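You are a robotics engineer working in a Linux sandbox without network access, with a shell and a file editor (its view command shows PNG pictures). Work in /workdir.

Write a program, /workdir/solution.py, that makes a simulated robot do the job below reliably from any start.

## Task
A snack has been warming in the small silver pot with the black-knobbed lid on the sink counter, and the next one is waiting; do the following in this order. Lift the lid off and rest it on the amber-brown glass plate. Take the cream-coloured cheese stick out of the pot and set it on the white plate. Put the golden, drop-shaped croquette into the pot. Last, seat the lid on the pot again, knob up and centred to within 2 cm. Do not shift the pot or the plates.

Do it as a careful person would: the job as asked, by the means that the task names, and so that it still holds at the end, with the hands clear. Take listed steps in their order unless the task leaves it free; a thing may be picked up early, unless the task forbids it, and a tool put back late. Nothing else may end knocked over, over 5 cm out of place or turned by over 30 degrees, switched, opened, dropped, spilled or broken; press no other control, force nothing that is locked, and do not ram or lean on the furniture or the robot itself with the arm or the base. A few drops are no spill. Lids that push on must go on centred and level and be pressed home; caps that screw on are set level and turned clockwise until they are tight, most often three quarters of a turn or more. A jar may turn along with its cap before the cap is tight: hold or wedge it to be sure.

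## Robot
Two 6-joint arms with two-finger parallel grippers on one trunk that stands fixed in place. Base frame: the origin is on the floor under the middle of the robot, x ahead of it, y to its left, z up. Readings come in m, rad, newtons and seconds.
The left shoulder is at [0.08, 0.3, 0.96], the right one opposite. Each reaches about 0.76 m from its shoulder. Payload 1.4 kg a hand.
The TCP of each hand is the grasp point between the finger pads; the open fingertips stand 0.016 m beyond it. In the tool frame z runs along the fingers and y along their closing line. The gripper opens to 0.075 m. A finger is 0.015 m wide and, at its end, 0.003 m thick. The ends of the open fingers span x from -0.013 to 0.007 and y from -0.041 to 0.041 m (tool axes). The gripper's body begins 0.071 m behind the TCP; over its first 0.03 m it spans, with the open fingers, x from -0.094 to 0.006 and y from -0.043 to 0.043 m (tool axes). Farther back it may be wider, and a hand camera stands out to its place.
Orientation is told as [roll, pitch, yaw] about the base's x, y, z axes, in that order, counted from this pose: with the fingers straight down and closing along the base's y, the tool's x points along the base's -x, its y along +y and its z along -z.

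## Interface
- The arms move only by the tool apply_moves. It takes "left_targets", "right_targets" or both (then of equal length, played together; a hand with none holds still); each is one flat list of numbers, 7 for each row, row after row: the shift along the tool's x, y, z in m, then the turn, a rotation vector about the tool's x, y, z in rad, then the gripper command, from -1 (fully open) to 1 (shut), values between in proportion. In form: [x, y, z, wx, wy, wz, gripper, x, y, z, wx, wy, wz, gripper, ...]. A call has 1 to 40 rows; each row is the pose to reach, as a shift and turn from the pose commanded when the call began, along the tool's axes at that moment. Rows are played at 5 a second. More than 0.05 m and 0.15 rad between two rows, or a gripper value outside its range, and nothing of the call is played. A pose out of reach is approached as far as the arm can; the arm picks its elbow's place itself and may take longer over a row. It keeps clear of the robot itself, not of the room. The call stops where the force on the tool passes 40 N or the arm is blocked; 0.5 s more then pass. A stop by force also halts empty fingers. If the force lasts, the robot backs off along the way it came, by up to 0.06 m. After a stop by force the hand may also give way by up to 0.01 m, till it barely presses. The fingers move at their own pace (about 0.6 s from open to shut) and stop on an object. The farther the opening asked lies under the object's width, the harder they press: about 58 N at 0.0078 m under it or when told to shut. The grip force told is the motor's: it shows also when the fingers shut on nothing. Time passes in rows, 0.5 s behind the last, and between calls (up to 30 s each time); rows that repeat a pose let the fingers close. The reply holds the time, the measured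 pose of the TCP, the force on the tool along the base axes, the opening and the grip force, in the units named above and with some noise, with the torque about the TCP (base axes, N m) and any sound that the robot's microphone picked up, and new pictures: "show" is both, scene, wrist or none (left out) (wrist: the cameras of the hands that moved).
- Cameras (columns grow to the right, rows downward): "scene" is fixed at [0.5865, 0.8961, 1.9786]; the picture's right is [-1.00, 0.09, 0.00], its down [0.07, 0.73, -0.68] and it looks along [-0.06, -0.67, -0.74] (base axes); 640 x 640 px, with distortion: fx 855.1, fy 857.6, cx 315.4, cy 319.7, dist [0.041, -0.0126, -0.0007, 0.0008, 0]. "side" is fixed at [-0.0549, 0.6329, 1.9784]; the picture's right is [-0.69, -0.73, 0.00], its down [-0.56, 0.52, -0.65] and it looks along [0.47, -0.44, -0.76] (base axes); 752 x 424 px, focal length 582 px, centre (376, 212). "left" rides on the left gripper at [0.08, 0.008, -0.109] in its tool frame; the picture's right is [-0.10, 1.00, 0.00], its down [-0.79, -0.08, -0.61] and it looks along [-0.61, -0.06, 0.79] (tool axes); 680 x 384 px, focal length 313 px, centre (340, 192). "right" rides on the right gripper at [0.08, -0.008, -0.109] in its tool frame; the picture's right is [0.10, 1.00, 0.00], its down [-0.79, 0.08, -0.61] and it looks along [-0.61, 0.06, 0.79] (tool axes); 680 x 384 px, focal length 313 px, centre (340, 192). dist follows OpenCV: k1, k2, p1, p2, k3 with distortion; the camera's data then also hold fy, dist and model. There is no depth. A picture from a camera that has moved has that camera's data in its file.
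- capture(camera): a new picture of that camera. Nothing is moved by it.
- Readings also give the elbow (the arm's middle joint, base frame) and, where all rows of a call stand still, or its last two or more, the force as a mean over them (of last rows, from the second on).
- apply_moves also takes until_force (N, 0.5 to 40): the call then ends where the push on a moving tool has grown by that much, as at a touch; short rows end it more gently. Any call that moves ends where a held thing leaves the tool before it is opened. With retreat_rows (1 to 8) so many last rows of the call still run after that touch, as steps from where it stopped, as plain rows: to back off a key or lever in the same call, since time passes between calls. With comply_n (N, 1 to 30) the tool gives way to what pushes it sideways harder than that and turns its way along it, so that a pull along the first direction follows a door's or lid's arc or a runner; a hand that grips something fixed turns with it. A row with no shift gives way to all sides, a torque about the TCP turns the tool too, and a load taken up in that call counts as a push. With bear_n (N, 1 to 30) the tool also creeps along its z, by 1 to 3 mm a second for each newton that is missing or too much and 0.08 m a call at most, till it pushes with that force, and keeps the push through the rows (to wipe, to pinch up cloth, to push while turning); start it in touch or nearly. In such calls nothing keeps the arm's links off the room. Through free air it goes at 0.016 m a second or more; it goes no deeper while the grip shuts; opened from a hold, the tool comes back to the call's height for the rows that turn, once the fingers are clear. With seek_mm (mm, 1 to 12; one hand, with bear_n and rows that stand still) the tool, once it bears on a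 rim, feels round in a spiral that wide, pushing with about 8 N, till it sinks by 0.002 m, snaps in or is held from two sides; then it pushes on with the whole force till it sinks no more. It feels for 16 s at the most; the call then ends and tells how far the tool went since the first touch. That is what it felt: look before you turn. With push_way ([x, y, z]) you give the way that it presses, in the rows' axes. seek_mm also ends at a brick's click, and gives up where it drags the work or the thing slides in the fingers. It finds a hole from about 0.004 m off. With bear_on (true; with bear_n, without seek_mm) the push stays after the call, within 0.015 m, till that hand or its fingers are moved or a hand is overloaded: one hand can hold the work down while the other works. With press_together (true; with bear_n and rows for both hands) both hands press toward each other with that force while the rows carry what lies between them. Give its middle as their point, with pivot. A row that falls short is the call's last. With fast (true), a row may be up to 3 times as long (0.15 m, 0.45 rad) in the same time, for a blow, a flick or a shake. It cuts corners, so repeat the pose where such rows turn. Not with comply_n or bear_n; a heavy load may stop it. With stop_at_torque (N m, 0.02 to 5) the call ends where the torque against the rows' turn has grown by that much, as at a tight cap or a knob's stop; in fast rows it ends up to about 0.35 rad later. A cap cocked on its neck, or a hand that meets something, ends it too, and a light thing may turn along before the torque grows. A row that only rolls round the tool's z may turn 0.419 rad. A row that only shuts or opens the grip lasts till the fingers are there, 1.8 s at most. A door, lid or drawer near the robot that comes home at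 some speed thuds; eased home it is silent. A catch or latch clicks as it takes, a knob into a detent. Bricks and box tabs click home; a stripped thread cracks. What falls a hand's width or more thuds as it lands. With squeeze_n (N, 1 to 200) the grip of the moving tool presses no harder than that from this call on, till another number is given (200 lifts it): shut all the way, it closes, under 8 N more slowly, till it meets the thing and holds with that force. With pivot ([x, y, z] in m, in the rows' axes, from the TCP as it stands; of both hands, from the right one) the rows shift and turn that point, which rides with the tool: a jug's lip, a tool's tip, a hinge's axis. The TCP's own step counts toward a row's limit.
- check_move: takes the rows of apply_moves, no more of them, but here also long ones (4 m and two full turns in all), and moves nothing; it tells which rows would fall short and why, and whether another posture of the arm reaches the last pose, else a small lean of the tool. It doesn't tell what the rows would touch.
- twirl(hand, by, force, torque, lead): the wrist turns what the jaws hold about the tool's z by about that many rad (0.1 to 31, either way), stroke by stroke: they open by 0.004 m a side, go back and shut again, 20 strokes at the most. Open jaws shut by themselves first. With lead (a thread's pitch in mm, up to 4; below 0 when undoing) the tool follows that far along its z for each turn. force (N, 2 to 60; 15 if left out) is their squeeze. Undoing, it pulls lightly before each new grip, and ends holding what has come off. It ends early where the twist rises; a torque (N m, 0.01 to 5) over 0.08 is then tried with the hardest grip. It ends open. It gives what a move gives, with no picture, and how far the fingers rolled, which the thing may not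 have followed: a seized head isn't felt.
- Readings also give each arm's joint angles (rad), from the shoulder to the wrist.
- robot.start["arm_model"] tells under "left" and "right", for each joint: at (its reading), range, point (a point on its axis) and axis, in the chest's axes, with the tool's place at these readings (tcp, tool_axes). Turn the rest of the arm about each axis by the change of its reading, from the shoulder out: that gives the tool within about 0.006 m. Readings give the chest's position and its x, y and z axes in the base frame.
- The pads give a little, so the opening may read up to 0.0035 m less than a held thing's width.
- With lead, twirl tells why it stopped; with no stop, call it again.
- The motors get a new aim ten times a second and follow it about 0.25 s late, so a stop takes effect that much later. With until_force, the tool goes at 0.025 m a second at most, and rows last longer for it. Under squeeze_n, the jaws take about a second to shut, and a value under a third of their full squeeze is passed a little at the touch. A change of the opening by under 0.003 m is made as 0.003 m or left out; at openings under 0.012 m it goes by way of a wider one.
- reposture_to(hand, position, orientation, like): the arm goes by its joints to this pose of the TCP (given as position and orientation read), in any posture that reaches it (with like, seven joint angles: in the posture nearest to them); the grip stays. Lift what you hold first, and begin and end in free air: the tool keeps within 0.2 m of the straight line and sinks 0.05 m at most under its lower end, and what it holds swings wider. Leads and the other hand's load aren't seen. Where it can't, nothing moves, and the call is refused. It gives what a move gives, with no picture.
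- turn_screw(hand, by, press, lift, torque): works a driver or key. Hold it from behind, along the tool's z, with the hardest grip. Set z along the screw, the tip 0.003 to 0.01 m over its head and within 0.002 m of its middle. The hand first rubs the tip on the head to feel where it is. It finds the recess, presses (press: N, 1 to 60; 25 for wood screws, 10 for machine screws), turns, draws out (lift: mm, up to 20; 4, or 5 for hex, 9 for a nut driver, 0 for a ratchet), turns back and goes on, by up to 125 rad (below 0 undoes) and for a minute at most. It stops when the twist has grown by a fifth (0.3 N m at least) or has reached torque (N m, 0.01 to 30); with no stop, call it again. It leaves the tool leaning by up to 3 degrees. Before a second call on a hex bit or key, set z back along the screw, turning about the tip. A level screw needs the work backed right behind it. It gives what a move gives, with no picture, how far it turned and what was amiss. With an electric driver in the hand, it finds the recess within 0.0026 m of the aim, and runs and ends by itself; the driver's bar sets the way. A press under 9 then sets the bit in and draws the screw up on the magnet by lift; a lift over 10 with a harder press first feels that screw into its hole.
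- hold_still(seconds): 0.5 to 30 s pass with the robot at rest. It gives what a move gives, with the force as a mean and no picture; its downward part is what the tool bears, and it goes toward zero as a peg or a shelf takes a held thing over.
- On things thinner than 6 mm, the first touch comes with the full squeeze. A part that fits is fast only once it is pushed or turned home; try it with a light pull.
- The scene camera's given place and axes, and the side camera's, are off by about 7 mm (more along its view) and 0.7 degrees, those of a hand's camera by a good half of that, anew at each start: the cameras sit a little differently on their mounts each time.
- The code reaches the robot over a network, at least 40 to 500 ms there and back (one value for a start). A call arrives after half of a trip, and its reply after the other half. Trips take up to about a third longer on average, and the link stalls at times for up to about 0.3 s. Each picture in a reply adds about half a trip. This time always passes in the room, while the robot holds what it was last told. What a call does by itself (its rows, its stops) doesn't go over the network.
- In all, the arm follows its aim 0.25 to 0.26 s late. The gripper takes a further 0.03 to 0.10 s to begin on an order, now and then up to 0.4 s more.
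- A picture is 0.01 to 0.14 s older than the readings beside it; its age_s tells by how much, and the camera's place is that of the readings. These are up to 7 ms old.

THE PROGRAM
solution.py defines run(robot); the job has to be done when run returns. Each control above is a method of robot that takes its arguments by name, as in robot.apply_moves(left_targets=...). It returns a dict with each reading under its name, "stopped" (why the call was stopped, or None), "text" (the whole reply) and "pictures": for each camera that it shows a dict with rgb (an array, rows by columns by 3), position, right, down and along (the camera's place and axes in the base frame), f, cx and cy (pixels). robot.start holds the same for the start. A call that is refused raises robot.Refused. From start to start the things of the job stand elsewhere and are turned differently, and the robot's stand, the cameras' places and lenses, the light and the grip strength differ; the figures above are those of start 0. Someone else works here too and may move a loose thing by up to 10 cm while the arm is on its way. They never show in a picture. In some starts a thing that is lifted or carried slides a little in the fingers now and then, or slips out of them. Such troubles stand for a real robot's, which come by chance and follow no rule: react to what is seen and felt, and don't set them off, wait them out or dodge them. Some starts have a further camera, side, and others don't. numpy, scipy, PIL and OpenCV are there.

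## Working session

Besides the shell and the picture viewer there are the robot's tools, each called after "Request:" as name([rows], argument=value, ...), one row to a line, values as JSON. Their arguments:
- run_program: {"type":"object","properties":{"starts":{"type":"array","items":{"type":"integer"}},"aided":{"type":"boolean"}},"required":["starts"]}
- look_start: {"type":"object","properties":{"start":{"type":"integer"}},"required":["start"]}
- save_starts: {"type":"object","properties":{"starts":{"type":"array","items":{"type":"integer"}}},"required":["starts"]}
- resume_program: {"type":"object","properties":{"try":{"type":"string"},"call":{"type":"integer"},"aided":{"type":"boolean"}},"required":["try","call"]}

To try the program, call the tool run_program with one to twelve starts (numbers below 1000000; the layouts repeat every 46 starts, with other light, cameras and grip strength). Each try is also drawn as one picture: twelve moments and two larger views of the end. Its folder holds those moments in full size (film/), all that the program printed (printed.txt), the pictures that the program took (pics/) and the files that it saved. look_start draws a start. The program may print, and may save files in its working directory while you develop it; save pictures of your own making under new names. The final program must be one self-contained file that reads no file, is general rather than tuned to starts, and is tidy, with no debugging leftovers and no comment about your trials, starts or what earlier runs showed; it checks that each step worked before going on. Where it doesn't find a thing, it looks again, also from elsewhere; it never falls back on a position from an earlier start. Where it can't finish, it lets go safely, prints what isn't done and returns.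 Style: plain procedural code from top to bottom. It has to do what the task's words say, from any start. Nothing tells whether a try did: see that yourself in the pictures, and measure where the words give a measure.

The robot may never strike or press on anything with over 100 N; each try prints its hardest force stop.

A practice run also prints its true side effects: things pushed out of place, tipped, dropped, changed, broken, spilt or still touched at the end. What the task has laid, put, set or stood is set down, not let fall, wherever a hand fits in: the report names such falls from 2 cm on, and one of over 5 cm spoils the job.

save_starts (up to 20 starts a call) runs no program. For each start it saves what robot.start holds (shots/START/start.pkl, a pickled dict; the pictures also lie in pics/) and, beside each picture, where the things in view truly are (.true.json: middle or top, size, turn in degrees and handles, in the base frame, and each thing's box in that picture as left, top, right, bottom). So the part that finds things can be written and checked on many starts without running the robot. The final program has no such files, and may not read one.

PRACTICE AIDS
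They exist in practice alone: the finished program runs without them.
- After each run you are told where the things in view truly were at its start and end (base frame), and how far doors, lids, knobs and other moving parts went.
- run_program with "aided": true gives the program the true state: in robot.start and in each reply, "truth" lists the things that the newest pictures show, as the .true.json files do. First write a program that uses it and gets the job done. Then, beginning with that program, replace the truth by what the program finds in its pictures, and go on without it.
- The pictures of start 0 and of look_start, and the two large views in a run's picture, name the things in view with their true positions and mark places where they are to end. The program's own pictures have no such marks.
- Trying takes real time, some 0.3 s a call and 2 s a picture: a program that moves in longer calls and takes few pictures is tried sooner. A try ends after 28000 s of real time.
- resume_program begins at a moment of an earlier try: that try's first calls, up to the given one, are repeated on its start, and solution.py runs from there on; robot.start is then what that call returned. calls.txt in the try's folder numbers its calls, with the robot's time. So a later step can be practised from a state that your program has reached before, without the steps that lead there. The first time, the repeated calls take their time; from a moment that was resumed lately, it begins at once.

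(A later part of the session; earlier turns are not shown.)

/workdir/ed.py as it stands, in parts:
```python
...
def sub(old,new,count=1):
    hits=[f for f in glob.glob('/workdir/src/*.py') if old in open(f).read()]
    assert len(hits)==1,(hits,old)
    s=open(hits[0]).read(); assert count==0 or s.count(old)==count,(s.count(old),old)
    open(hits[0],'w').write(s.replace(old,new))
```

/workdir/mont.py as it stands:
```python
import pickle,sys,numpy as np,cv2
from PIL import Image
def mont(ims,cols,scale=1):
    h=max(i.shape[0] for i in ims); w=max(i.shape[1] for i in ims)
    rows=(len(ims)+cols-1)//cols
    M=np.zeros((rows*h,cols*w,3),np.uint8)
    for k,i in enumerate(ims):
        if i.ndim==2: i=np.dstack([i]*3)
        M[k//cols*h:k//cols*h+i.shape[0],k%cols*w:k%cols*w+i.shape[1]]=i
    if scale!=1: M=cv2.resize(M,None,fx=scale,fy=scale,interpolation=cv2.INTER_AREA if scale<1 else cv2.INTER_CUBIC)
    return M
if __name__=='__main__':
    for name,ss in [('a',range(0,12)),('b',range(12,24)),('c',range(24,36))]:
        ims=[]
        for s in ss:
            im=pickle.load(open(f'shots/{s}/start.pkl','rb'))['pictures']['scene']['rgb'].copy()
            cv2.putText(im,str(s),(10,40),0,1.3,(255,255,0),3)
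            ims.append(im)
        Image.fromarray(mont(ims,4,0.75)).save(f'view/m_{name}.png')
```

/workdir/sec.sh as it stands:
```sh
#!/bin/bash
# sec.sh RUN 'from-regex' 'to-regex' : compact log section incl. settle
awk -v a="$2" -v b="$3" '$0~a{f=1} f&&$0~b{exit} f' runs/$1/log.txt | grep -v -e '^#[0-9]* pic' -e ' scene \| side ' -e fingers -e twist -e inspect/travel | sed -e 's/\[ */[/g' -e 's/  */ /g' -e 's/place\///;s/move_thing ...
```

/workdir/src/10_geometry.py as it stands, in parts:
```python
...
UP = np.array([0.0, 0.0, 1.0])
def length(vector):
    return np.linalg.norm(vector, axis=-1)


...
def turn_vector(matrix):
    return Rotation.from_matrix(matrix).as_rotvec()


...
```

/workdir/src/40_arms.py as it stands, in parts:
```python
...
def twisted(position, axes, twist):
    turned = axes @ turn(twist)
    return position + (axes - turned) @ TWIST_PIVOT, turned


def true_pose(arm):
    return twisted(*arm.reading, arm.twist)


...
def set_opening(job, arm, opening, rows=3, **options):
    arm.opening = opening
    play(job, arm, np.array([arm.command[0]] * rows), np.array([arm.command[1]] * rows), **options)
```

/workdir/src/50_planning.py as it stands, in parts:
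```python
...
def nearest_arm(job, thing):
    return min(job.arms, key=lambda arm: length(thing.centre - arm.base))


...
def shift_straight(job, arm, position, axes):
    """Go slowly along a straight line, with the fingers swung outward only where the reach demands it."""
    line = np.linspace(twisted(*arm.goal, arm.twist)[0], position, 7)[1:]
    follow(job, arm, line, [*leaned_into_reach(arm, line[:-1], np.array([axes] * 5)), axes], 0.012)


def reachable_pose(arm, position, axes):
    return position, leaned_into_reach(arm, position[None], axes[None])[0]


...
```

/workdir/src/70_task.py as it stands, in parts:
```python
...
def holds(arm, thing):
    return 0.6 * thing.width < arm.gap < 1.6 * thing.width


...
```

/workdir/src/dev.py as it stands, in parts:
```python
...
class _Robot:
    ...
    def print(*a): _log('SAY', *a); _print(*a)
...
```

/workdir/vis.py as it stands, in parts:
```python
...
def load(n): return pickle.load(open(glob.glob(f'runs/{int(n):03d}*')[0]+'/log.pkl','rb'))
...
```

```bash
cd /workdir && for s in 15 17 16 30 19; do echo == $s; grep -B1 -A3 '!!' runs/016_start$s/log.txt | grep -v '^#[0-9]* pic' | sed -e 's/\[ */[/g' -e 's/  */ /g' | cut -c1-200 | head -14; done; ./sec.sh 016_start19 'plan croq' 'nowhere' | grep -v 'find' | head -30 | cut -c1-150
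```

```text
== 15
#51 t=81 l move_thing/pick/set_opening 10 at [0.6029 -0.0699 0.9907] pitch 61 miss [1.3 -0.8 4.6] lead [1. 0.6 -4. ] F [-0.3, -0.1, 0.9] gap 0.0372 3.0
 !! stopped in row 5 (left hand): the held thing left the tool; the commanded pose is now the measured one ['stopped in row 5 (left hand): the held thing left the tool; the commanded pose is now the m
#52 t=83 l move_thing/place/travel 27 at [0.6002 -0.0694 0.9954] pitch 60 miss [0. 0. 0.] lead [0. 0. 0.] F [2.1, -1.3, 1.2] gap 0.0275 2.9
SAY Setback: stopped in row 5 (left hand): the held thing left the tool; the commanded pose is now the measured one.
#53 t=84 l do_step/recover/travel 2 at [0.5997 -0.0682 1.0073] pitch 60 miss [-3.1 1.7 -3.4] lead [0. 0. 0.] F [-8.1, 5.8, -4.4] gap 0.0275 3.5
== 17
#115 t=206 r move_thing/pick/set_opening 10 at [0.5208 -0.3637 0.976 ] pitch 40 miss [0.2 -0.7 0.2] lead [1.5 0.2 -1.4] F [-1.7, 0.0, 1.4] gap 0.033 35.7
 !! stopped in row 7 (right hand): the held thing left the tool; the commanded pose is now the measured one ['stopped in row 7 (right hand): the held thing left the tool; the commanded pose is now the
#116 t=209 r move_thing/place/travel 21 at [0.5293 -0.3185 1.0276] pitch 41 miss [0. 0. 0.] lead [0. 0. 0.] F [2.6, 0.4, 1.6] gap 0.0043 0.0
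SAY Setback: stopped in row 7 (right hand): the held thing left the tool; the commanded pose is now the measured one.
#117 t=211 r recover/let_go/set_opening 5 at [0.5293 -0.3189 1.0275] pitch 41 miss [0. -0.4 -0.1] lead [0. 0. 0.] F [0.1, 0.2, 0.9] gap 0.0139 0.0
== 16
#75 t=126 l move_thing/pick/set_opening 10 at [0.2129 0.5782 0.9469] pitch 12 miss [-0.3 -0.5 -0.2] lead [-0. 0.2 -1.4] F [-0.4, -1.8, -1.0] gap 0.0419 5.7
 !! stopped in row 14 (left hand): the held thing left the tool; the commanded pose is now the measured one ['stopped in row 14 (left hand): the held thing left the tool; the commanded pose is now the
#76 t=131 l move_thing/place/travel 25 at [0.3614 0.4574 1.0042] pitch 15 miss [0. 0. 0.] lead [0. 0. 0.] F [-1.6, 0.8, -1.6] gap 0.011 0.1
SAY Setback: stopped in row 14 (left hand): the held thing left the tool; the commanded pose is now the measured one.
#77 t=134 l do_step/recover/travel 13 at [0.2136 0.5767 0.9712] pitch 13 miss [0.7 -1.5 4.3] lead [0. 0. 0.] F [0.8, -1.3, 0.4] gap 0.0 10.7
--
#130 t=216 l move_thing/pick/set_opening 10 at [0.6049 0.1781 0.9752] pitch 36 miss [0.3 0.2 -2.4] lead [0.1 1.3 0.9] F [5.2, -2.3, 1.7] gap 0.0327 34.1
 !! stopped in row 6 (left hand): the held thing left the tool; the commanded pose is now the measured one ['stopped in row 6 (left hand): the held thing left the tool; the commanded pose is now the m
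#131 t=218 l move_thing/place/travel 19 at [0.5926 0.1927 1.007 ] pitch 35 miss [0. 0. 0.] lead [0. 0. 0.] F [-0.9, 0.4, 0.0] gap 0.0055 0.1
SAY Setback: stopped in row 6 (left hand): the held thing left the tool; the commanded pose is now the measured one.
#132 t=221 l recover/let_go/set_opening 5 at [0.5929 0.1935 1.0072] pitch 35 miss [0.2 0.8 0.2] lead [0. 0. 0.] F [0.7, 0.2, -0.1] gap 0.0161 0.1
== 30
#113 t=200 l move_thing/pick/set_opening 10 at [0.6334 0.087 0.9786] pitch 44 miss [0.1 -0.1 -2. ] lead [0.1 -0.2 -1.9] F [-2.6, 1.2, -0.3] gap 0.0327 33.2
 !! stopped in row 9 (left hand): the held thing left the tool; the commanded pose is now the measured one ['stopped in row 9 (left hand): the held thing left the tool; the commanded pose is now the m
#114 t=203 l move_thing/place/travel 19 at [0.592 0.1536 1.0593] pitch 44 miss [0. 0. 0.] lead [0. 0. 0.] F [0.3, -0.5, -0.7] gap 0.0 0.0
SAY Setback: stopped in row 9 (left hand): the held thing left the tool; the commanded pose is now the measured one.
#115 t=205 l recover/let_go/set_opening 5 at [0.592 0.1537 1.0592] pitch 44 miss [0. 0.1 -0.1] lead [0. 0. 0.] F [-3.7, 0.5, -2.6] gap 0.01 0.1
== 19
#88 t=150 r move_thing/pick/set_opening 10 at [0.5318 0.1608 0.9445] pitch 52 miss [-0.3 -1.3 -0.8] lead [0.8 -1.6 -0.3] F [0.1, -0.4, -0.1] gap 0.0416 5.4
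 !! stopped in row 10 (right hand): the held thing left the tool; the commanded pose is now the measured one ['heard: thud', 'stopped in row 10 (right hand): the held thing left the tool; the commande
#89 t=153 r move_thing/place/travel 20 at [0.5615 0.0642 1.0017] pitch 49 miss [0. 0. 0.] lead [0. 0. 0.] F [-9.8, -6.5, -4.8] gap 0.0238 0.0
SAY Setback: stopped in row 10 (right hand): the held thing left the tool; the commanded pose is now the measured one.
#90 t=155 r do_step/recover/travel 8 at [0.5337 0.1575 0.9702] pitch 54 miss [2. -3.2 5.7] lead [0. 0. 0.] F [-6.9, -6.3, -1.7] gap 0.0 0.1
 plan croquette -> pot right cost 2.5 pitch 52 grip 0.001 handles 172
#71 t=124 l take_turn/park/travel 13 at [0.2622 0.3009 1.1018] pitch 32 miss [2.2 0.9 1.8] gap 0.0749 0.0
 plan croquette -> pot right cost 3.5 pitch 52 grip 0.001 handles 172
#81 t=138 r pick/approach/travel 6 at [0.5004 0.1367 0.9812] pitch 53 miss [-2. 1.3 8.5] gap 0.0597 0.0
#83 t=140 r pick/shift_straight 7 at [0.5307 0.1646 0.9533] pitch 53 miss [-1.3 2.5 6. ] gap 0.0597 0.1
#84 t=142 r pick/settle 3 at [0.5317 0.1632 0.9401] pitch 52 miss [-0.3 1.1 -5.2] lead [0.5 -1.1 -2.4] gap 0.0597 0.1
#85 t=143 r pick/settle 3 at [0.531 0.1633 0.9399] pitch 52 miss [-1.1 1.2 -5.4] lead [0.7 -1.6 -0.2] gap 0.0597 0.1
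#86 t=144 r pick/settle 3 at [0.5327 0.1609 0.9511] pitch 52 miss [0.7 -1.2 5.8] lead [1.1 -2.1 2.1] gap 0.0597 0.1
#87 t=146 r pick/settle 3 at [0.5319 0.1608 0.9444] pitch 52 miss [-0.2 -1.3 -0.9] lead [0.8 -1.6 -0.3] gap 0.0597 0.0
#88 t=150 r pick/set_opening 10 at [0.5318 0.1608 0.9445] pitch 52 miss [-0.3 -1.3 -0.8] lead [0.8 -1.6 -0.3] gap 0.0416 5.4
 !! stopped in row 10 (right hand): the held thing left the tool; the commanded pose is now the measured one ['heard: thud', 'stopped in row 10 (right
#89 t=153 r travel 20 at [0.5615 0.0642 1.0017] pitch 49 miss [0. 0. 0.] gap 0.0238 0.0
SAY Setback: stopped in row 10 (right hand): the held thing left the tool; the commanded pose is now the measured one.
#90 t=155 r do_step/recover/travel 8 at [0.5337 0.1575 0.9702] pitch 54 miss [2. -3.2 5.7] gap 0.0 0.1
#91 t=157 r recover/lower/shift_straight 3 at [0.5354 0.1598 0.961 ] pitch 54 miss [3.7 -0.9 7.5] gap 0.0 0.1
#92 t=158 r recover/lower/settle 3 at [0.5333 0.16 0.9416] pitch 53 miss [1.6 -0.8 -3.9] lead [-1.6 0.4 -2.6] gap 0.0 0.1
#93 t=159 r recover/lower/settle 3 at [0.531 0.162 0.9402] pitch 53 miss [-0.7 1.1 -5.3] lead [-2.2 0.7 -0.9] gap 0.0 0.0
#94 t=161 r recover/lower/settle 3 at [0.5307 0.1621 0.9401] pitch 53 miss [-1. 1.2 -5.4] lead [-1.9 0.2 1.3] gap 0.0 0.1
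#95 t=162 r recover/lower/settle 3 at [0.53 0.1609 0.9435] pitch 53 miss [-1.7 0. -2. ] lead [-1.5 -0.3 3.6] gap 0.0 0.1
#96 t=163 r recover/lower/settle 3 at [0.5309 0.1613 0.949 ] pitch 53 miss [-0.8 0.4 3.5] lead [-0.7 -0.3 4.5] gap 0.0 0.0
#97 t=165 r recover/lower/settle 3 at [0.5314 0.1611 0.949 ] pitch 53 miss [-0.3 0.3 3.5] lead [-0.4 -0.5 3. ] gap 0.0 0.1
#98 t=166 r recover/lower/settle 3 at [0.5305 0.1608 0.9448] pitch 53 miss [-1.2 -0.1 -0.7] lead [-0.2 -0.7 1.5] gap 0.0 0.0
#99 t=169 r recover/let_go/set_opening 5 at [0.5312 0.1607 0.9444] pitch 53 miss [-0.5 -0.2 -1.1] lead [-0.2 -0.7 1.5] gap 0.0101 0.0
#100 t=172 r let_go/withdraw/shift_straight 10 at [0.5038 0.1329 0.9976] pitch 53 miss [3.1 2.5 -5.6] gap 0.0101 0.1
#101 t=176 r take_turn/park/travel 20 at [0.261 -0.2975 1.0973] pitch 32 miss [0.9 2.5 -2.7] gap 0.0101 0.1
 TRUE croquette [0.333, 0.113, 0.016] tilt 119 yaw -29.0 
SAY Setback: the croquette is not where it was expected.
#104 t=184 l recover/let_go/set_opening 5 at [0.4441 0.1874 1.053 ] pitch 29 miss [-1.1 4.3 1.7] gap 0.0749 0.1
#105 t=187 l let_go/withdraw/shift_straight 11 at [0.4218 0.1949 1.1252] pitch 30 miss [1.7 1. 2.2] gap 0.0749 0.0
#106 t=190 l lookouts/park/travel 9 at [0.2656 0.3007 1.1033] pitch 32 miss [5.6 0.6 3.2] gap 0.0749 0.0
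```

```bash
cd /workdir && cat t_plan.py lib.py; python3 - <<'E'
import json,glob
for s in range(36):
    f=sorted(glob.glob(f'shots/{s}/pics/*scene*.true.json'))[0]
    T=json.load(open(f))
    T=T if isinstance(T,list) else T.get('things',T)
    d={}
    for t in T:
        n=t['name']
        if n=='side plate': n='amber' if max(t['size'])>.17 else 'white'
        d[n]=t
    print(s,' '.join('%s(%.2f,%.2f)'%(k[-5:],*d[k].get('centre',d[k].get('top'))[:2]) for k in ('chicken croquette','small pot','amber','white')), [k for k in d if k not in ('chicken croquette','small pot','amber','white','small pot lid','curd cheese stick','lid')] if s<2 else '')
E
```

```text
from lib import *
from kin import truth
from multiprocessing import Pool
def setup(s):
    st=pickle.load(open(f'shots/{s}/start.pkl','rb')); T=truth(s)
    job=Record(robot=None,things=new_things(),arms=[new_arm(st,x) for x in ('left','right')]); th=job.things
    y=np.radians(T['pot']['yaw']); th.pot.heading=y; th.stick.axes=turn(y*UP)
    T.setdefault('stick',{'centre':list(np.array(T['pot']['centre'])+.02*level(y+np.pi/2))})
    for n,t in vars(th).items(): t.centre=np.array(list(T[n[:4] if n=='croquette' else n]['centre'][:2])+[t.height])
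    return job
def desc(g): return 'p%2.0f r%3.0f'%(np.degrees(np.arccos(-g.axes[2,2])),np.degrees(np.arcsin(g.axes[2,1])))
def one(s):
    job=setup(s); th=job.things; row=[]; t0=time.time()
    for a,B in ((th.lid,th.amber),(th.stick,th.white),(th.croquette,th.pot),(th.lid,th.pot)):
      for _ in range(3):
        arm,b=plan_route(job,a,B); g=plan_grasp(job,[arm],a,b)
        if not g: row.append('%-62s'%'NONE'); a.centre=b.centre+.02*UP; break
        L=load_of(a,g.position,g.axes,g.gap-GRASP_ROOM); p=plan_placing(job,g.arm,L,b)
        c1=clearance(job,g.arm,g.position[None],g.axes[None],g.gap)[0]; c2=clearance(job,g.arm,p.position[None],p.axes[None],p.gap,a)[0]
        a.centre,a.axes=p.position+p.axes@L.centre,p.axes@L.axes
        if a is th.lid: row.append('%s c%4.1f/%4.1f'%(g.arm.side[0],g.cost,p.cost)); break
        row.append('%s %s/%s g%2.0f w%2.0f c%4.1f/%4.1f r%2.0f/%2.0f off%2.0f t%2.0f z%3.0f'%(g.arm.side[0],desc(g),desc(p),g.grip_at*1000,g.gap*1000,g.cost,p.cost,c1*1000,c2*1000,1000*length((a.centre-b.centre)[:2]),np.degrees(angle_between(a.axes[:,2],UP)),1000*(a.centre[2]+(a.skin@a.axes.T)[:,2].min()-.92))+(' STOP %s'%a.centre[:2] if b is not B else ''))
        if b is B: break
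        a.axes=turn_onto(a.axes[:,2],UP)@a.axes
    return '%2d '%s+' | '.join(row)+' %.1fs'%(time.time()-t0)
if __name__=='__main__':
    with Pool(2) as P: print('\n'.join(P.map(one,[int(x) for x in sys.argv[1:]] or range(36),1)))
import glob as _g
for _f in sorted(_g.glob('/workdir/src/[0-9]*.py')): exec(compile(open(_f).read(),_f,'exec'))
import pickle,glob,time,sys
from PIL import Image
from mont import mont
np.set_printoptions(linewidth=200,precision=3,suppress=True)
def gam(im,g=0.6): return (255*(im/255.)**g).astype(np.uint8)
def crop(rgb,view,parts,fits,centre,rad,size=260,text='',flip=False):
    mid=project(view,centre); s=rad/length(centre-view.origin)*view.focal[0]; z=size/2/s
    M=np.array([[z,0,size/2-z*mid[0]],[0,z,size/2-z*mid[1]]]); g=gam(rgb); g[view.free<.5,2]=130
    im=cv2.warpAffine(g,M,(size,size),flags=cv2.INTER_CUBIC)
    for f,c in zip(fits,[(0,255,0),(255,0,0),(0,200,255)]):
        for p,P,N in outlines(view,parts,f.centre,f.axes):
            for u in project(view,f.centre+P): cv2.circle(im,tuple(int(np.clip(round(x),-999,9999)) for x in M@[*u,1]),1,c,-1)
    if flip: im=im[::-1,::-1].copy()
    for i,t in enumerate(text.split('\n')): cv2.putText(im,t,(2,14+15*i),0,.45,(0,0,0),3); cv2.putText(im,t,(2,14+15*i),0,.45,(255,255,0),1)
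    return im
def show(ims,cols,name='a'): Image.fromarray(mont(ims,cols)).save(f'/workdir/view/{name}.png')
0 uette(0.52,0.35) l pot(0.62,0.02) amber(0.62,-0.31) white(0.76,0.25) ['steel beaker']
1 uette(0.49,0.15) l pot(0.58,-0.03) amber(0.54,-0.28) white(0.69,0.31) ['steel beaker']
2 uette(0.48,0.12) l pot(0.57,-0.04) amber(0.53,-0.33) white(0.68,0.22) 
3 uette(0.46,-0.31) l pot(0.44,-0.47) amber(0.18,-0.69) white(0.69,-0.34) 
4 uette(0.44,0.17) l pot(0.55,-0.01) amber(0.54,-0.27) white(0.65,0.26) 
5 uette(0.57,0.18) l pot(0.63,0.00) amber(0.60,-0.20) white(0.76,0.26) 
6 uette(0.52,0.14) l pot(0.60,-0.00) amber(0.58,-0.24) white(0.64,0.36) 
7 uette(0.51,0.15) l pot(0.59,-0.08) amber(0.53,-0.27) white(0.68,0.13) 
8 uette(0.48,0.08) l pot(0.54,-0.04) amber(0.51,-0.23) white(0.64,0.17) 
9 uette(0.48,0.22) l pot(0.57,-0.04) amber(0.56,-0.28) white(0.65,0.27) 
10 uette(0.41,0.21) l pot(0.50,-0.12) amber(0.47,-0.34) white(0.62,0.23) 
11 uette(0.50,0.19) l pot(0.59,-0.04) amber(0.56,-0.32) white(0.66,0.30) 
12 uette(0.49,0.09) l pot(0.58,-0.06) amber(0.56,-0.37) white(0.61,0.30) 
13 uette(0.48,0.28) l pot(0.57,0.04) amber(0.56,-0.24) white(0.67,0.25) 
14 uette(0.52,-0.09) l pot(0.60,-0.23) amber(0.59,-0.56) white(0.77,-0.00) 
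15 uette(0.52,0.03) l pot(0.60,-0.09) amber(0.58,-0.28) white(0.75,0.20) 
16 uette(0.21,0.58) l pot(0.49,0.36) amber(0.61,0.18) white(0.47,0.66) 
17 uette(0.52,0.01) l pot(0.57,-0.12) amber(0.52,-0.36) white(0.70,0.12) 
18 uette(0.41,0.08) l pot(0.49,-0.04) amber(0.45,-0.30) white(0.64,0.26) 
19 uette(0.53,0.17) l pot(0.58,-0.08) amber(0.50,-0.29) white(0.74,0.21) 
20 uette(0.50,0.15) l pot(0.60,0.01) amber(0.59,-0.27) white(0.61,0.36) 
21 uette(0.49,0.06) l pot(0.56,-0.08) amber(0.50,-0.32) white(0.64,0.17) 
22 uette(0.49,0.27) l pot(0.61,0.00) amber(0.62,-0.20) white(0.65,0.31) 
23 uette(0.54,0.36) l pot(0.61,0.07) amber(0.59,-0.22) white(0.76,0.35) 
24 uette(0.41,0.22) l pot(0.49,-0.02) amber(0.48,-0.34) white(0.65,0.22) 
25 uette(0.38,0.14) l pot(0.45,-0.02) amber(0.39,-0.26) white(0.65,0.28) 
26 uette(0.46,0.16) l pot(0.57,0.01) amber(0.56,-0.30) white(0.70,0.25) 
27 uette(0.56,0.14) l pot(0.62,-0.08) amber(0.56,-0.32) white(0.73,0.28) 
28 uette(0.47,0.27) l pot(0.55,0.02) amber(0.54,-0.30) white(0.61,0.36) 
29 uette(0.47,0.27) l pot(0.57,-0.02) amber(0.56,-0.25) white(0.68,0.33) 
30 uette(0.40,0.34) l pot(0.53,0.28) amber(0.65,0.09) white(0.51,0.59) 
31 uette(0.60,0.01) l pot(0.69,-0.10) amber(0.66,-0.28) white(0.82,0.21) 
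32 uette(0.46,0.11) l pot(0.55,-0.01) amber(0.55,-0.26) white(0.67,0.20) 
33 uette(0.54,0.21) l pot(0.65,-0.09) amber(0.64,-0.35) white(0.67,0.27) 
34 uette(0.51,0.10) l pot(0.59,-0.03) amber(0.55,-0.29) white(0.64,0.28) 
35 uette(0.52,0.30) l pot(0.59,-0.02) amber(0.56,-0.23) white(0.69,0.32) 
```

```bash
cd /workdir && python3 - <<'E'
import json,glob,numpy as np
def seg(p,a,b):
    t=np.clip((p-a)@(b-a)/((b-a)@(b-a)),0,1); return np.linalg.norm(a+t*(b-a)-p)
for s in range(36):
    d={}
    for f in sorted(glob.glob(f'shots/{s}/pics/*.true.json')):
        T=json.load(open(f)); T=T if isinstance(T,list) else T.get('things',T)
        for t in T:
            n=t['name']
            if n=='side plate': n='amber' if max(t['size'])>.17 else 'white'
            d[n]=t
    P={k:np.array(v.get('centre',v.get('top'))[:2]) for k,v in d.items()}
    o=[]
    for k in d:
        if k not in ('chicken croquette','small pot','amber','white','small pot lid','curd cheese stick','lid'):
            o.append('%s(%.2f,%.2f) %s'%(k,*P[k],[round(float(seg(P[k],P['small pot'],P[x])),2) for x in ('amber','white','chicken croquette')])+(str(d[k]['size']) if s==0 else ''))
    print(s,*o)
E
```

```text
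0 steel beaker(0.67,-0.15) [0.05, 0.18, 0.18][0.1, 0.1, 0.15]
1 steel beaker(0.62,-0.21) [0.07, 0.18, 0.18]
2 steel beaker(0.60,-0.22) [0.06, 0.18, 0.18]
3 drinking glass(0.46,-0.85) [0.3, 0.38, 0.38] glass tray(0.43,-0.82) [0.25, 0.35, 0.35] steel beaker(0.35,-0.62) [0.06, 0.18, 0.18]
4 steel beaker(0.61,-0.18) [0.06, 0.18, 0.18]
5 steel beaker(0.66,-0.18) [0.05, 0.18, 0.18] drinking glass(0.83,-0.22) [0.23, 0.3, 0.3] enamel pot(0.66,-0.18) [0.06, 0.19, 0.19] glass tray(0.84,-0.28) [0.25, 0.35, 0.35]
6 steel beaker(0.65,-0.18) [0.06, 0.18, 0.18] drinking glass(0.82,-0.21) [0.23, 0.29, 0.29] enamel pot(0.65,-0.18) [0.06, 0.18, 0.18] glass tray(0.84,-0.27) [0.25, 0.35, 0.35]
7 steel beaker(0.62,-0.26) [0.08, 0.18, 0.18]
8 steel beaker(0.59,-0.21) [0.07, 0.18, 0.18] enamel pot(0.59,-0.22) [0.07, 0.18, 0.18]
9 steel beaker(0.62,-0.21) [0.05, 0.18, 0.18]
10
11 steel beaker(0.63,-0.21) [0.06, 0.18, 0.18]
12 steel beaker(0.62,-0.24) [0.06, 0.18, 0.18]
13
14 steel beaker(0.64,-0.41) [0.05, 0.18, 0.18] flat lid(0.71,-0.19) [0.12, 0.06, 0.12] enamel pot(0.64,-0.41) [0.05, 0.18, 0.18] drinking glass(0.81,-0.44) [0.22, 0.29, 0.29]
15 steel beaker(0.65,-0.26) [0.06, 0.18, 0.18] enamel pot(0.65,-0.27) [0.06, 0.18, 0.18] drinking glass(0.82,-0.41) [0.27, 0.39, 0.39] glass tray(0.84,-0.35) [0.27, 0.35, 0.35]
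16 flat lid(0.55,0.47) [0.12, 0.07, 0.12] steel beaker(0.63,0.25) [0.06, 0.18, 0.18]
17 steel beaker(0.60,-0.29) [0.06, 0.18, 0.18] enamel pot(0.60,-0.30) [0.06, 0.18, 0.18]
18 drinking glass(0.68,-0.38) [0.24, 0.39, 0.39]
19 steel beaker(0.60,-0.26) [0.08, 0.18, 0.18] enamel pot(0.60,-0.26) [0.08, 0.18, 0.18]
20 steel beaker(0.64,-0.16) [0.04, 0.18, 0.18] drinking glass(0.81,-0.19) [0.22, 0.29, 0.29] enamel pot(0.64,-0.17) [0.05, 0.18, 0.18] glass tray(0.83,-0.25) [0.24, 0.35, 0.35]
21 steel beaker(0.59,-0.26) [0.07, 0.18, 0.18] enamel pot(0.59,-0.26) [0.07, 0.18, 0.18]
22 steel beaker(0.67,-0.17) [0.05, 0.18, 0.18] enamel pot(0.67,-0.17) [0.05, 0.18, 0.18]
23 drinking glass(0.82,-0.26) [0.23, 0.39, 0.39] steel beaker(0.65,-0.10) [0.05, 0.18, 0.18] flat lid(0.72,0.11) [0.12, 0.08, 0.12]
24 steel beaker(0.54,-0.20) [0.05, 0.18, 0.18] enamel pot(0.54,-0.20) [0.05, 0.18, 0.18] drinking glass(0.71,-0.34) [0.23, 0.38, 0.38] glass tray(0.73,-0.28) [0.25, 0.35, 0.35]
25 drinking glass(0.64,-0.36) [0.27, 0.39, 0.39]
26
27 steel beaker(0.64,-0.26) [0.06, 0.18, 0.18]
28 steel beaker(0.60,-0.15) [0.05, 0.18, 0.18]
29 steel beaker(0.62,-0.19) [0.06, 0.18, 0.18]
30 flat lid(0.59,0.38) [0.12, 0.07, 0.12] big pot(0.59,0.38) [0.12, 0.07, 0.12]
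31
32 steel beaker(0.60,-0.19) [0.05, 0.18, 0.18]
33 steel beaker(0.70,-0.26) [0.06, 0.18, 0.18]
34 steel beaker(0.63,-0.20) [0.07, 0.18, 0.18]
35
```

View /workdir/start0/pics/000_scene.png

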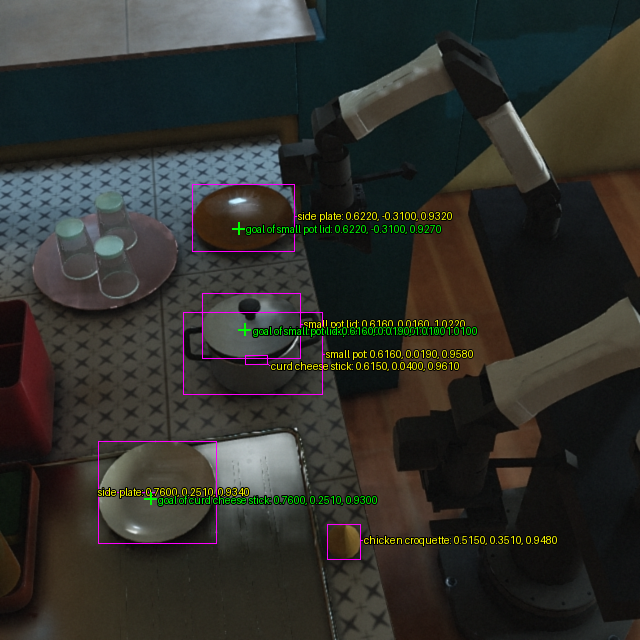

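```bash
cd /workdir && rm -rf src_old && cp -r src src_old && cat ed.py && python3 - <<'E'
from ed import sub
sub('''def travel(job, arm, position, axes):
    """Go to a pose along a straight track, rising over whatever stands in the way of the hand or its load."""
    start, start_axes = twisted(*arm.goal, arm.twist)
    count = int(max(length(position - start) / 0.015, length(turn_vector(start_axes.T @ axes)) / 0.1)) + 2
    line = np.linspace(start, position, count)
''','''def ramped(line, heights):
    """Heights along a track, raised so that a ramp and a short level stretch lead up to each of them."""
    return (heights - np.maximum(length((line[:, None] - line)[..., :2]) - 0.03, 0)).max(1)


def travel(job, arm, position, axes):
    """Go to a pose along a straight track, rising over whatever stands in the way. A load is carried low."""
    start, start_axes = twisted(*arm.goal, arm.twist)
    count = int(max(length(position - start) / 0.015, length(turn_vector(start_axes.T @ axes)) / 0.1)) + 2
    line = np.linspace(start, position, count)
    if arm.load:
        low = np.array([start[2], *[line[:, 2].min()] * (count - 2), position[2]])
        line[:, 2] = np.minimum(line[:, 2], ramped(line, low))
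''')
sub('''    lifts = (lifts - np.maximum(length((line[:, None] - line)[..., :2]) - 0.03, 0)).max(1)
    raised = line + lifts[:, None] * UP
''','''    raised = line + ramped(line, lifts)[:, None] * UP
''')
sub('fallen=[(110, 30)]','fallen=[(119, 30)]')
sub('''    arm.taken_at = true_pose(arm)
''','''    position, axes = arm.taken_at = true_pose(arm)
    shift_straight(job, arm, *reachable_pose(arm, position + 0.026 * UP, axes))
''')
sub('''    sunk = tilt < 0.03 and bottom < target.centre[2] + target.brim - 0.002
    return away < 0.012 and tilt < 0.12 and (sunk or thing.seatings >= 3)''','''    return away < 0.012 and tilt < (0.035 if thing.seatings < 3 else 0.12)''')
sub('''        if arm.load and arm.gap > 0.006:
''','''        if arm.load:
            set_opening(job, arm, 0.0, 6)
        if arm.load and holds(arm, thing):
''')
sub('''                if found.score > scores[thing.name]:
''','''                if found.score > scores[thing.name] and length(found.centre - nearest_arm(job, found).base) < 0.85:
''')
E
grep -n "bottom" src/70_task.py; for s in 0 15 23 5 14 16 17 27 30 31 33; do echo == $s; awk '/rub_home/{f=1} f' runs/016_start$s/log.txt | grep -A5 'pic[0-9]* [a-z]* .*check_outcome' | grep -E 'TRUE lid|TRUE pot|find.* (lid|pot)' | sed -e 's/\[ */[/g' -e 's/  */ /g' | cut -c1-110; done
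```

```text
import glob
def sub(old,new,count=1):
    hits=[f for f in glob.glob('/workdir/src/*.py') if old in open(f).read()]
    assert len(hits)==1,(hits,old)
    s=open(hits[0]).read(); assert count==0 or s.count(old)==count,(s.count(old),old)
    open(hits[0],'w').write(s.replace(old,new))
132:        bottom = placing.position[2] + (load_skin(arm.load) @ placing.axes[2]).min()
133:        lift = max(target.centre[2] + target.brim + 0.015 - bottom, 0.025)
148:    bottom = thing.centre[2] + (thing.skin @ thing.axes[2]).min()
149:    if not thing.handled or thing.lost or bottom > target.centre[2] + target.brim + 0.008:
== 0
 TRUE lid [0.614, 0.021, 1.013] tilt 0 yaw -67.0 [[0.614, 0.021, 1.031]]
 TRUE pot [0.615, 0.021, 0.958] tilt 0 yaw 4.0 
 find81 pic52 right lid 0.58/1.00 [0.6032 0.0264 1.0011] axis [0.02 0. 1. ] r0.05 err [-10.4 5.4 5.6] 0.3s
 find82 pic52 right pot 0.26/0.33 [0.6042 0.0276 0.9193] axis [-0.01 -0.02 1. ] r0.04 err [-11.3 6. -1.2] 0.4s
 TRUE lid [0.617, 0.021, 1.013] tilt 0 yaw -67.0 [[0.617, 0.021, 1.031]]
 TRUE pot [0.618, 0.021, 0.958] tilt 0 yaw 5.0 
 find87 pic56 right lid 0.60/1.00 [0.6095 0.0262 1.002 ] axis [0.02 0. 1. ] r0.05 err [-7.1 5.2 6.5] 0.3s
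 find88 pic56 right pot 0.23/0.34 [0.6106 0.0273 0.9204] axis [-0.01 -0.02 1. ] r0.04 err [-7.8 5.6 -0.1] 0.4s
 TRUE lid [0.619, 0.022, 1.013] tilt 0 yaw -67.0 [[0.619, 0.022, 1.031]]
 TRUE pot [0.621, 0.022, 0.958] tilt 0 yaw 6.0 
 find97 pic60 right lid 0.61/1.00 [0.6076 0.0279 0.9999] axis [0.02 0.01 1. ] r0.05 err [-11. 6. 4.4] 0.3s
 find98 pic60 right pot 0.30/0.18 [0.6093 0.0284 0.9226] axis [-0. -0. 1.] r0.04 err [-11.7 6.4 2.1] 0.4s
== 15
 TRUE lid [0.605, -0.092, 1.016] tilt 2 yaw -75.0 [[0.605, -0.092, 1.034]]
 TRUE pot [0.605, -0.09, 0.958] tilt 0 yaw 2.0 
 find103 pic59 right lid 0.70/1.00 [0.6028 -0.0915 0.9999] axis [-0. 0.04 1. ] r0.05 err [-2.3 1.2 1.4] 0.3s
 TRUE lid [0.603, -0.093, 1.013] tilt 0 yaw -79.0 [[0.603, -0.093, 1.031]]
 find111 pic63 right lid 0.67/1.00 [0.6031 -0.0901 0.9963] axis [0. 0. 1.] r0.05 err [0.1 2.9 0.8] 0.3s
 find112 pic63 right pot 0.22/0.18 [0.604 -0.0894 0.92 ] axis [0.01 -0. 1. ] r0.04 err [-0.8 1.6 -0.5] 0.4s
== 23
 TRUE lid [0.611, 0.073, 1.016] tilt 2 yaw -95.0 [[0.611, 0.073, 1.034]]
 TRUE pot [0.613, 0.072, 0.958] tilt 0 yaw -1.0 
 find88 pic52 right lid 0.59/1.00 [0.6058 0.0722 1.0036] axis [0.02 -0.03 1. ] r0.05 err [-4.9 -1.3 5.1] 0.3s
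 find89 pic52 right pot 0.35/0.25 [0.6084 0.0704 0.9202] axis [0. 0.01 1. ] r0.04 err [-4.5 -1.3 -0.3] 0.3s
 TRUE lid [0.611, 0.072, 1.013] tilt 0 yaw -89.0 [[0.611, 0.072, 1.031]]
 find94 pic56 left lid 0.59/1.00 [0.6065 0.0689 0.9966] axis [0.01 -0. 1. ] r0.05 err [-4.3 -3.1 1.1] 0.3s
 find95 pic56 left pot 0.27/0.16 [0.6092 0.0682 0.9201] axis [-0. 0. 1.] r0.04 err [-3.9 -3.7 -0.4] 0.4s
== 5
 TRUE lid [0.625, -0.003, 1.013] tilt 0 yaw -104.0 [[0.625, -0.003, 1.031]]
 TRUE pot [0.626, -0.003, 0.958] tilt 0 yaw -5.0 
 find74 pic53 right lid 0.63/1.00 [0.6173 0.0054 0.9983] axis [0.01 0.01 1. ] r0.05 err [-7.5 8.5 2.8] 0.3s
 find75 pic53 right pot 0.42/0.24 [0.6194 0.0058 0.9205] axis [-0. -0. 1.] r0.04 err [-6.6 8.7 0. ] 0.4s
== 14
 TRUE lid [0.601, -0.234, 1.013] tilt 0 yaw -83.0 [[0.601, -0.234, 1.031]]
 TRUE pot [0.602, -0.234, 0.958] tilt 0 yaw 0.0 
 find84 pic53 right lid 0.65/1.00 [0.5987 -0.2287 0.9961] axis [0. -0. 1.] r0.05 err [-2.2 5.3 0.6] 0.3s
 find85 pic53 right pot 0.29/0.14 [0.6 -0.2295 0.9198] axis [0. -0. 1.] r0.04 err [-1.9 4.3 -0.7] 0.4s
== 16
 TRUE lid [0.487, 0.364, 1.013] tilt 0 yaw -35.0 [[0.487, 0.364, 1.031]]
 TRUE pot [0.489, 0.364, 0.958] tilt 0 yaw 39.0 
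 find111 pic69 left lid 0.73/1.00 [0.4871 0.3594 0.9958] axis [0.01 0. 1. ] r0.05 err [0.2 -4.6 0.3] 0.3s
 find112 pic69 left pot 0.27/0.15 [0.4885 0.3591 0.9201] axis [0. -0. 1.] r0.04 err [-0.4 -5. -0.4] 0.4s
== 17
 TRUE lid [0.575, -0.117, 1.013] tilt 0 yaw -92.0 [[0.575, -0.117, 1.031]]
 TRUE pot [0.577, -0.117, 0.958] tilt 0 yaw -4.0 
 find101 pic60 right lid 0.67/1.00 [0.5774 -0.1192 0.9953] axis [-0. -0. 1.] r0.05 err [2.4 -2.3 -0.2] 0.3s
 find102 pic60 right pot 0.25/0.14 [0.5789 -0.1191 0.92 ] axis [0. -0.01 1. ] r0.04 err [1.9 -2.4 -0.5] 0.4s
== 27
 TRUE lid [0.614, -0.084, 1.013] tilt 0 yaw -94.0 [[0.614, -0.084, 1.031]]
 TRUE pot [0.616, -0.084, 0.958] tilt 0 yaw -6.0 
 find92 pic52 right lid 0.55/1.00 [0.6145 -0.0819 0.9965] axis [-0. -0. 1.] r0.05 err [0.5 2.1 1. ] 0.4s
== 30
 TRUE lid [0.533, 0.277, 1.013] tilt 0 yaw -38.0 [[0.533, 0.277, 1.031]]
 TRUE pot [0.535, 0.277, 0.958] tilt 0 yaw 40.0 
 find110 pic63 left lid 0.75/1.00 [0.5253 0.2757 0.9953] axis [0.02 0. 1. ] r0.05 err [-7.5 -1.3 -0.2] 0.3s
== 31
 TRUE lid [0.686, -0.109, 1.013] tilt 0 yaw -82.0 [[0.686, -0.109, 1.031]]
 TRUE pot [0.688, -0.108, 0.958] tilt 0 yaw 3.0 
 find94 pic57 right lid 0.61/1.00 [0.6898 -0.1096 0.9948] axis [-0. -0. 1.] r0.05 err [3.7 -0.6 -0.7] 0.3s
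 find95 pic57 right pot 0.39/0.22 [0.6897 -0.1095 0.9195] axis [-0. -0.01 1. ] r0.04 err [1.6 -1.7 -1. ] 0.4s
== 33
 TRUE lid [0.64, -0.089, 1.013] tilt 0 yaw -77.0 [[0.64, -0.089, 1.031]]
 TRUE pot [0.642, -0.087, 0.958] tilt 0 yaw 4.0 
 find84 pic56 right lid 0.68/1.00 [0.6327 -0.0778 0.9984] axis [0.02 0.01 1. ] r0.05 err [-7. 11.3 2.9] 0.3s
 find85 pic56 right pot 0.33/0.20 [0.6341 -0.0767 0.9207] axis [0. 0. 1.] r0.04 err [-7.7 10.3 0.2] 0.4s
```

```bash
cd /workdir && python3 - <<'E'
from ed import sub
sub("tilt < (0.035 if thing.seatings < 3 else 0.12)","tilt < (0.03 if thing.seatings < 3 else 0.12)")
E
./sec.sh 016_start31 'plan cheese stick -> counter right cost 10' 'plan croq' | cut -c1-140 | grep -v 'r0.14'; ls runs/016_start31; sed -n 1,200p runs/016_start31/calls.txt | sed -n 40,56p
```

```text
 plan cheese stick -> counter right cost 10.0 pitch 64 grip 0.024 handles 4
#41 t=80 r pick/approach/travel 9 at [0.643 -0.095 1.0184] pitch 65 miss [0.3 -0.5 9.3] gap 0.0539 0.0
 find31 pic17 right pot 0.74/0.71 [0.6954 -0.1023 0.9158] axis [-0.02 0. 1. ] r0.03 err [3.7 0.8 -4.7]
 find32 pic17 right stick 0.05/0.40 [0.6767 -0.0914 0.9807] axis [0. -0. 1.] yaw 0 r0.03 err [-14.3 -9.4 19.7]
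#43 t=84 r pick/shift_straight 8 at [0.6878 -0.0814 0.9911] pitch 65 miss [-0.9 0.5 6.1] gap 0.0539 0.2
#44 t=85 r pick/settle 3 at [0.689 -0.0817 0.9894] pitch 65 miss [0.2 0.2 6.4] lead [0.4 -0.2 -2.5] gap 0.0539 0.1
#45 t=87 r pick/settle 3 at [0.6883 -0.0819 0.9846] pitch 64 miss [-0.5 0. 1.6] lead [0.3 -0.3 -4. ] gap 0.0539 0.2
#46 t=91 r pick/set_opening 10 at [0.688 -0.0823 0.9823] pitch 64 miss [-0.8 -0.4 -0.8] lead [0.3 -0.3 -4. ] gap 0.0262 5.8
#47 t=96 r travel 19 at [0.6424 0.0534 1.0075] pitch 64 miss [-2. -3.1 -0. ] gap 0.0262 6.1
 TRUE stick [0.642, 0.058, 0.986] tilt 8 yaw -60.0 
 find33 pic18 right other 0.67/0.70 [0.6458 0.0607 0.9849] axis [0.03 -0.09 1. ] r0.01
#49 t=98 r travel 3 at [0.644 0.0534 0.9989] pitch 64 miss [-2. -1.8 -6.7] gap 0.0262 5.5
#50 t=100 r lower/shift_straight 4 at [0.6441 0.0523 0.9887] pitch 63 miss [-1.9 -2.9 -0.9] gap 0.0262 5.7
#51 t=102 r lower/settle 3 at [0.6471 0.0551 0.9876] pitch 64 miss [1.2 0. 6. ] lead [0.8 1.2 1. ] gap 0.0262 6.2
#52 t=103 r lower/settle 3 at [0.649 0.056 0.987] pitch 65 miss [3.1 0.9 5.4] lead [0.3 1.2 -1.6] gap 0.0262 6.2
#53 t=105 r lower/settle 3 at [0.6501 0.0568 0.9861] pitch 66 miss [4.3 1.7 4.5] lead [-1. 0.9 -3.9] gap 0.0262 5.5
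#54 t=106 r lower/settle 3 at [0.647 0.0556 0.9863] pitch 65 miss [1.2 0.5 4.7] lead [-2.9 0.1 -4. ] gap 0.0262 5.8
#55 t=108 r let_go/set_opening 5 at [0.6448 0.054 0.9826] pitch 64 miss [-1.1 -1.1 1. ] lead [-2.9 0.1 -4. ] gap 0.0361 0.0
#56 t=112 r let_go/withdraw/shift_straight 11 at [0.6043 0.0284 1.0263] pitch 64 miss [2.1 1.2 -7.4] gap 0.0361 0.1
 TRUE stick [0.693, 0.088, 0.939] tilt 90 yaw -58.0 
 find35 pic19 right stick 0.26/0.89 [0.6017 0.0341 0.9416] axis [-0.04 -0.02 1. ] yaw 28 r0.05 err [-91.3 -53.9 2.6]
 find38 pic19 right stick 0.00/0.31 [0.7094 -0.1559 0.9638] axis [-0.01 -0.01 1. ] yaw -44 r0.04 err [16.4 -243.9 24.8]
 find39 pic19 right stick 0.00/0.29 [0.6878 -0.0595 0.9364] axis [-0.5 0.87 0. ] yaw 44 r0.04 err [-5.2 -147.5 -2.6]
 find40 pic19 right stick 0.00/0.61 [0.7112 -0.0469 0.9619] axis [-0.35 0.61 0.71] yaw 33 r0.04 err [18.2 -134.9 22.9]
 find42 pic20 right stick 0.76/1.00 [0.6984 0.0898 0.9407] axis [0.85 0.53 0.01] yaw -43 r0.05 err [5.4 1.8 1.7]
SAY The cheese stick does not rest properly at the white plate yet.
 plan cheese stick -> white plate NONE ((7, 14),)
 plan cheese stick -> white plate left cost 13.2 pitch 56 grip -0.018 handles 4
#61 t=132 r take_turn/park/travel 17 at [0.2612 -0.2997 1.0989] pitch 32 miss [1.3 0.3 -1.1] gap 0.075 0.0
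 find44 pic21 left white 0.96/1.00 [0.811 0.2054 0.9385] axis [0. 0. 1.] r0.05 err [-8. -7.6 -6. ]
 find46 pic22 left white 0.94/1.00 [0.8149 0.2081 0.9439] axis [-0.02 0. 1. ] r0.05 err [-3.9 -4.9 -0.6]
 find50 pic25 right white 0.96/1.00 [0.8171 0.2112 0.942 ] axis [-0.03 0. 1. ] r0.05 err [-1.6 -1.8 -2.5]
 find52 pic26 left stick 0.81/1.00 [0.6961 0.0909 0.9391] axis [0.85 0.53 0.01] yaw -37 r0.05 err [3.1 2.9 0.1]
 plan cheese stick -> white plate left cost 16.2 pitch 52 grip -0.018 handles 4
#71 t=149 l pick/approach/travel 11 at [0.6342 0.0791 0.9772] pitch 52 miss [-2.2 2.5 4.5] gap 0.057 0.1
 find53 pic27 left stick 0.79/1.00 [0.693 0.0929 0.9362] axis [0.85 0.53 0. ] yaw 6 r0.03 err [-0. 4.9 -2.8]
#73 t=152 l pick/shift_straight 8 at [0.6713 0.0806 0.9479] pitch 53 miss [-1.1 -2. 6.9] gap 0.057 0.0
#74 t=154 l pick/settle 3 at [0.6734 0.0817 0.9436] pitch 53 miss [1. -0.9 4.6] lead [0.5 0.8 -2.8] gap 0.057 0.2
#75 t=155 l pick/settle 3 at [0.6733 0.082 0.9435] pitch 53 miss [0.9 -0.6 4.5] lead [0.1 1.2 -4. ] gap 0.057 0.1
#76 t=159 l pick/set_opening 10 at [0.6743 0.0819 0.9411] pitch 53 miss [1.9 -0.7 2. ] lead [0.1 1.2 -4. ] gap 0.0268 4.2
#77 t=163 l travel 13 at [0.7531 0.2119 0.9891] pitch 64 miss [-3.3 -0.6 -2.5] gap 0.0268 4.9
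 TRUE stick [0.777, 0.212, 0.994] tilt 84 yaw -78.0 
 find57 pic30 right white 0.96/0.71 [0.8159 0.216 0.945 ] axis [-0.03 0. 1. ] r0.13 err [-2.8 3. 0.5]
 find58 pic31 left other 0.38/0.51 [0.7732 0.2204 0.9898] axis [0.84 0.55 -0.05] r0.01
 find59 pic31 left white 0.82/1.00 [0.8144 0.2191 0.9401] axis [-0. -0. 1.] r0.01 err [-4.6 6.2 -4.4]
#82 t=174 l travel 32 at [0.7576 0.2413 0.9742] pitch 57 miss [-4. 1.1 -12.6] gap 0.0268 4.5
#83 t=175 l lower/shift_straight 3 at [0.7605 0.2403 0.9717] pitch 58 miss [-1. 0. 0.8] gap 0.0268 4.3
#84 t=177 l lower/settle 3 at [0.7637 0.2401 0.9694] pitch 59 miss [2.3 -0.1 6.5] lead [0.4 -0. 0.2] gap 0.0268 4.2
#85 t=178 l lower/settle 3 at [0.7649 0.2398 0.9676] pitch 60 miss [3.6 -0.4 4.6] lead [-0.5 0. -2.5] gap 0.0268 4.1
#86 t=180 l lower/settle 3 at [0.7625 0.2396 0.9683] pitch 60 miss [1.2 -0.6 5.3] lead [-2.1 0.2 -4. ] gap 0.0268 4.5
#87 t=182 l let_go/set_opening 5 at [0.7624 0.2405 0.9703] pitch 60 miss [1.1 0.3 7.4] lead [-2.1 0.2 -4. ] gap 0.0367 0.0
#88 t=185 l let_go/withdraw/shift_straight 11 at [0.7193 0.2502 1.0185] pitch 59 miss [2.8 -1.8 -6.3] gap 0.0367 0.2
 TRUE stick [0.78, 0.246, 0.953] tilt 106 yaw -138.0 
 TRUE white [0.809, 0.217, 0.934] tilt 0 yaw -34.0 
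 find61 pic32 left stick 0.26/1.00 [0.7738 0.2338 0.9647] axis [0.68 -0.73 -0. ] yaw 43 r0.05 err [-6.2 -12.2 11.7]
calls.txt
film
film.png
log.pkl
log.txt
pics
printed.txt
solution.py
40 75.6 s capture
41 79.6 s apply_moves
42 80.0 s capture
43 83.6 s apply_moves
44 85.2 s apply_moves
45 86.7 s apply_moves
46 91.2 s apply_moves
47 96.0 s apply_moves
48 96.4 s capture
49 98.3 s apply_moves
50 100.0 s apply_moves
51 101.6 s apply_moves
52 103.1 s apply_moves
53 104.7 s apply_moves
54 106.2 s apply_moves
55 108.4 s apply_moves
56 111.5 s apply_moves
```

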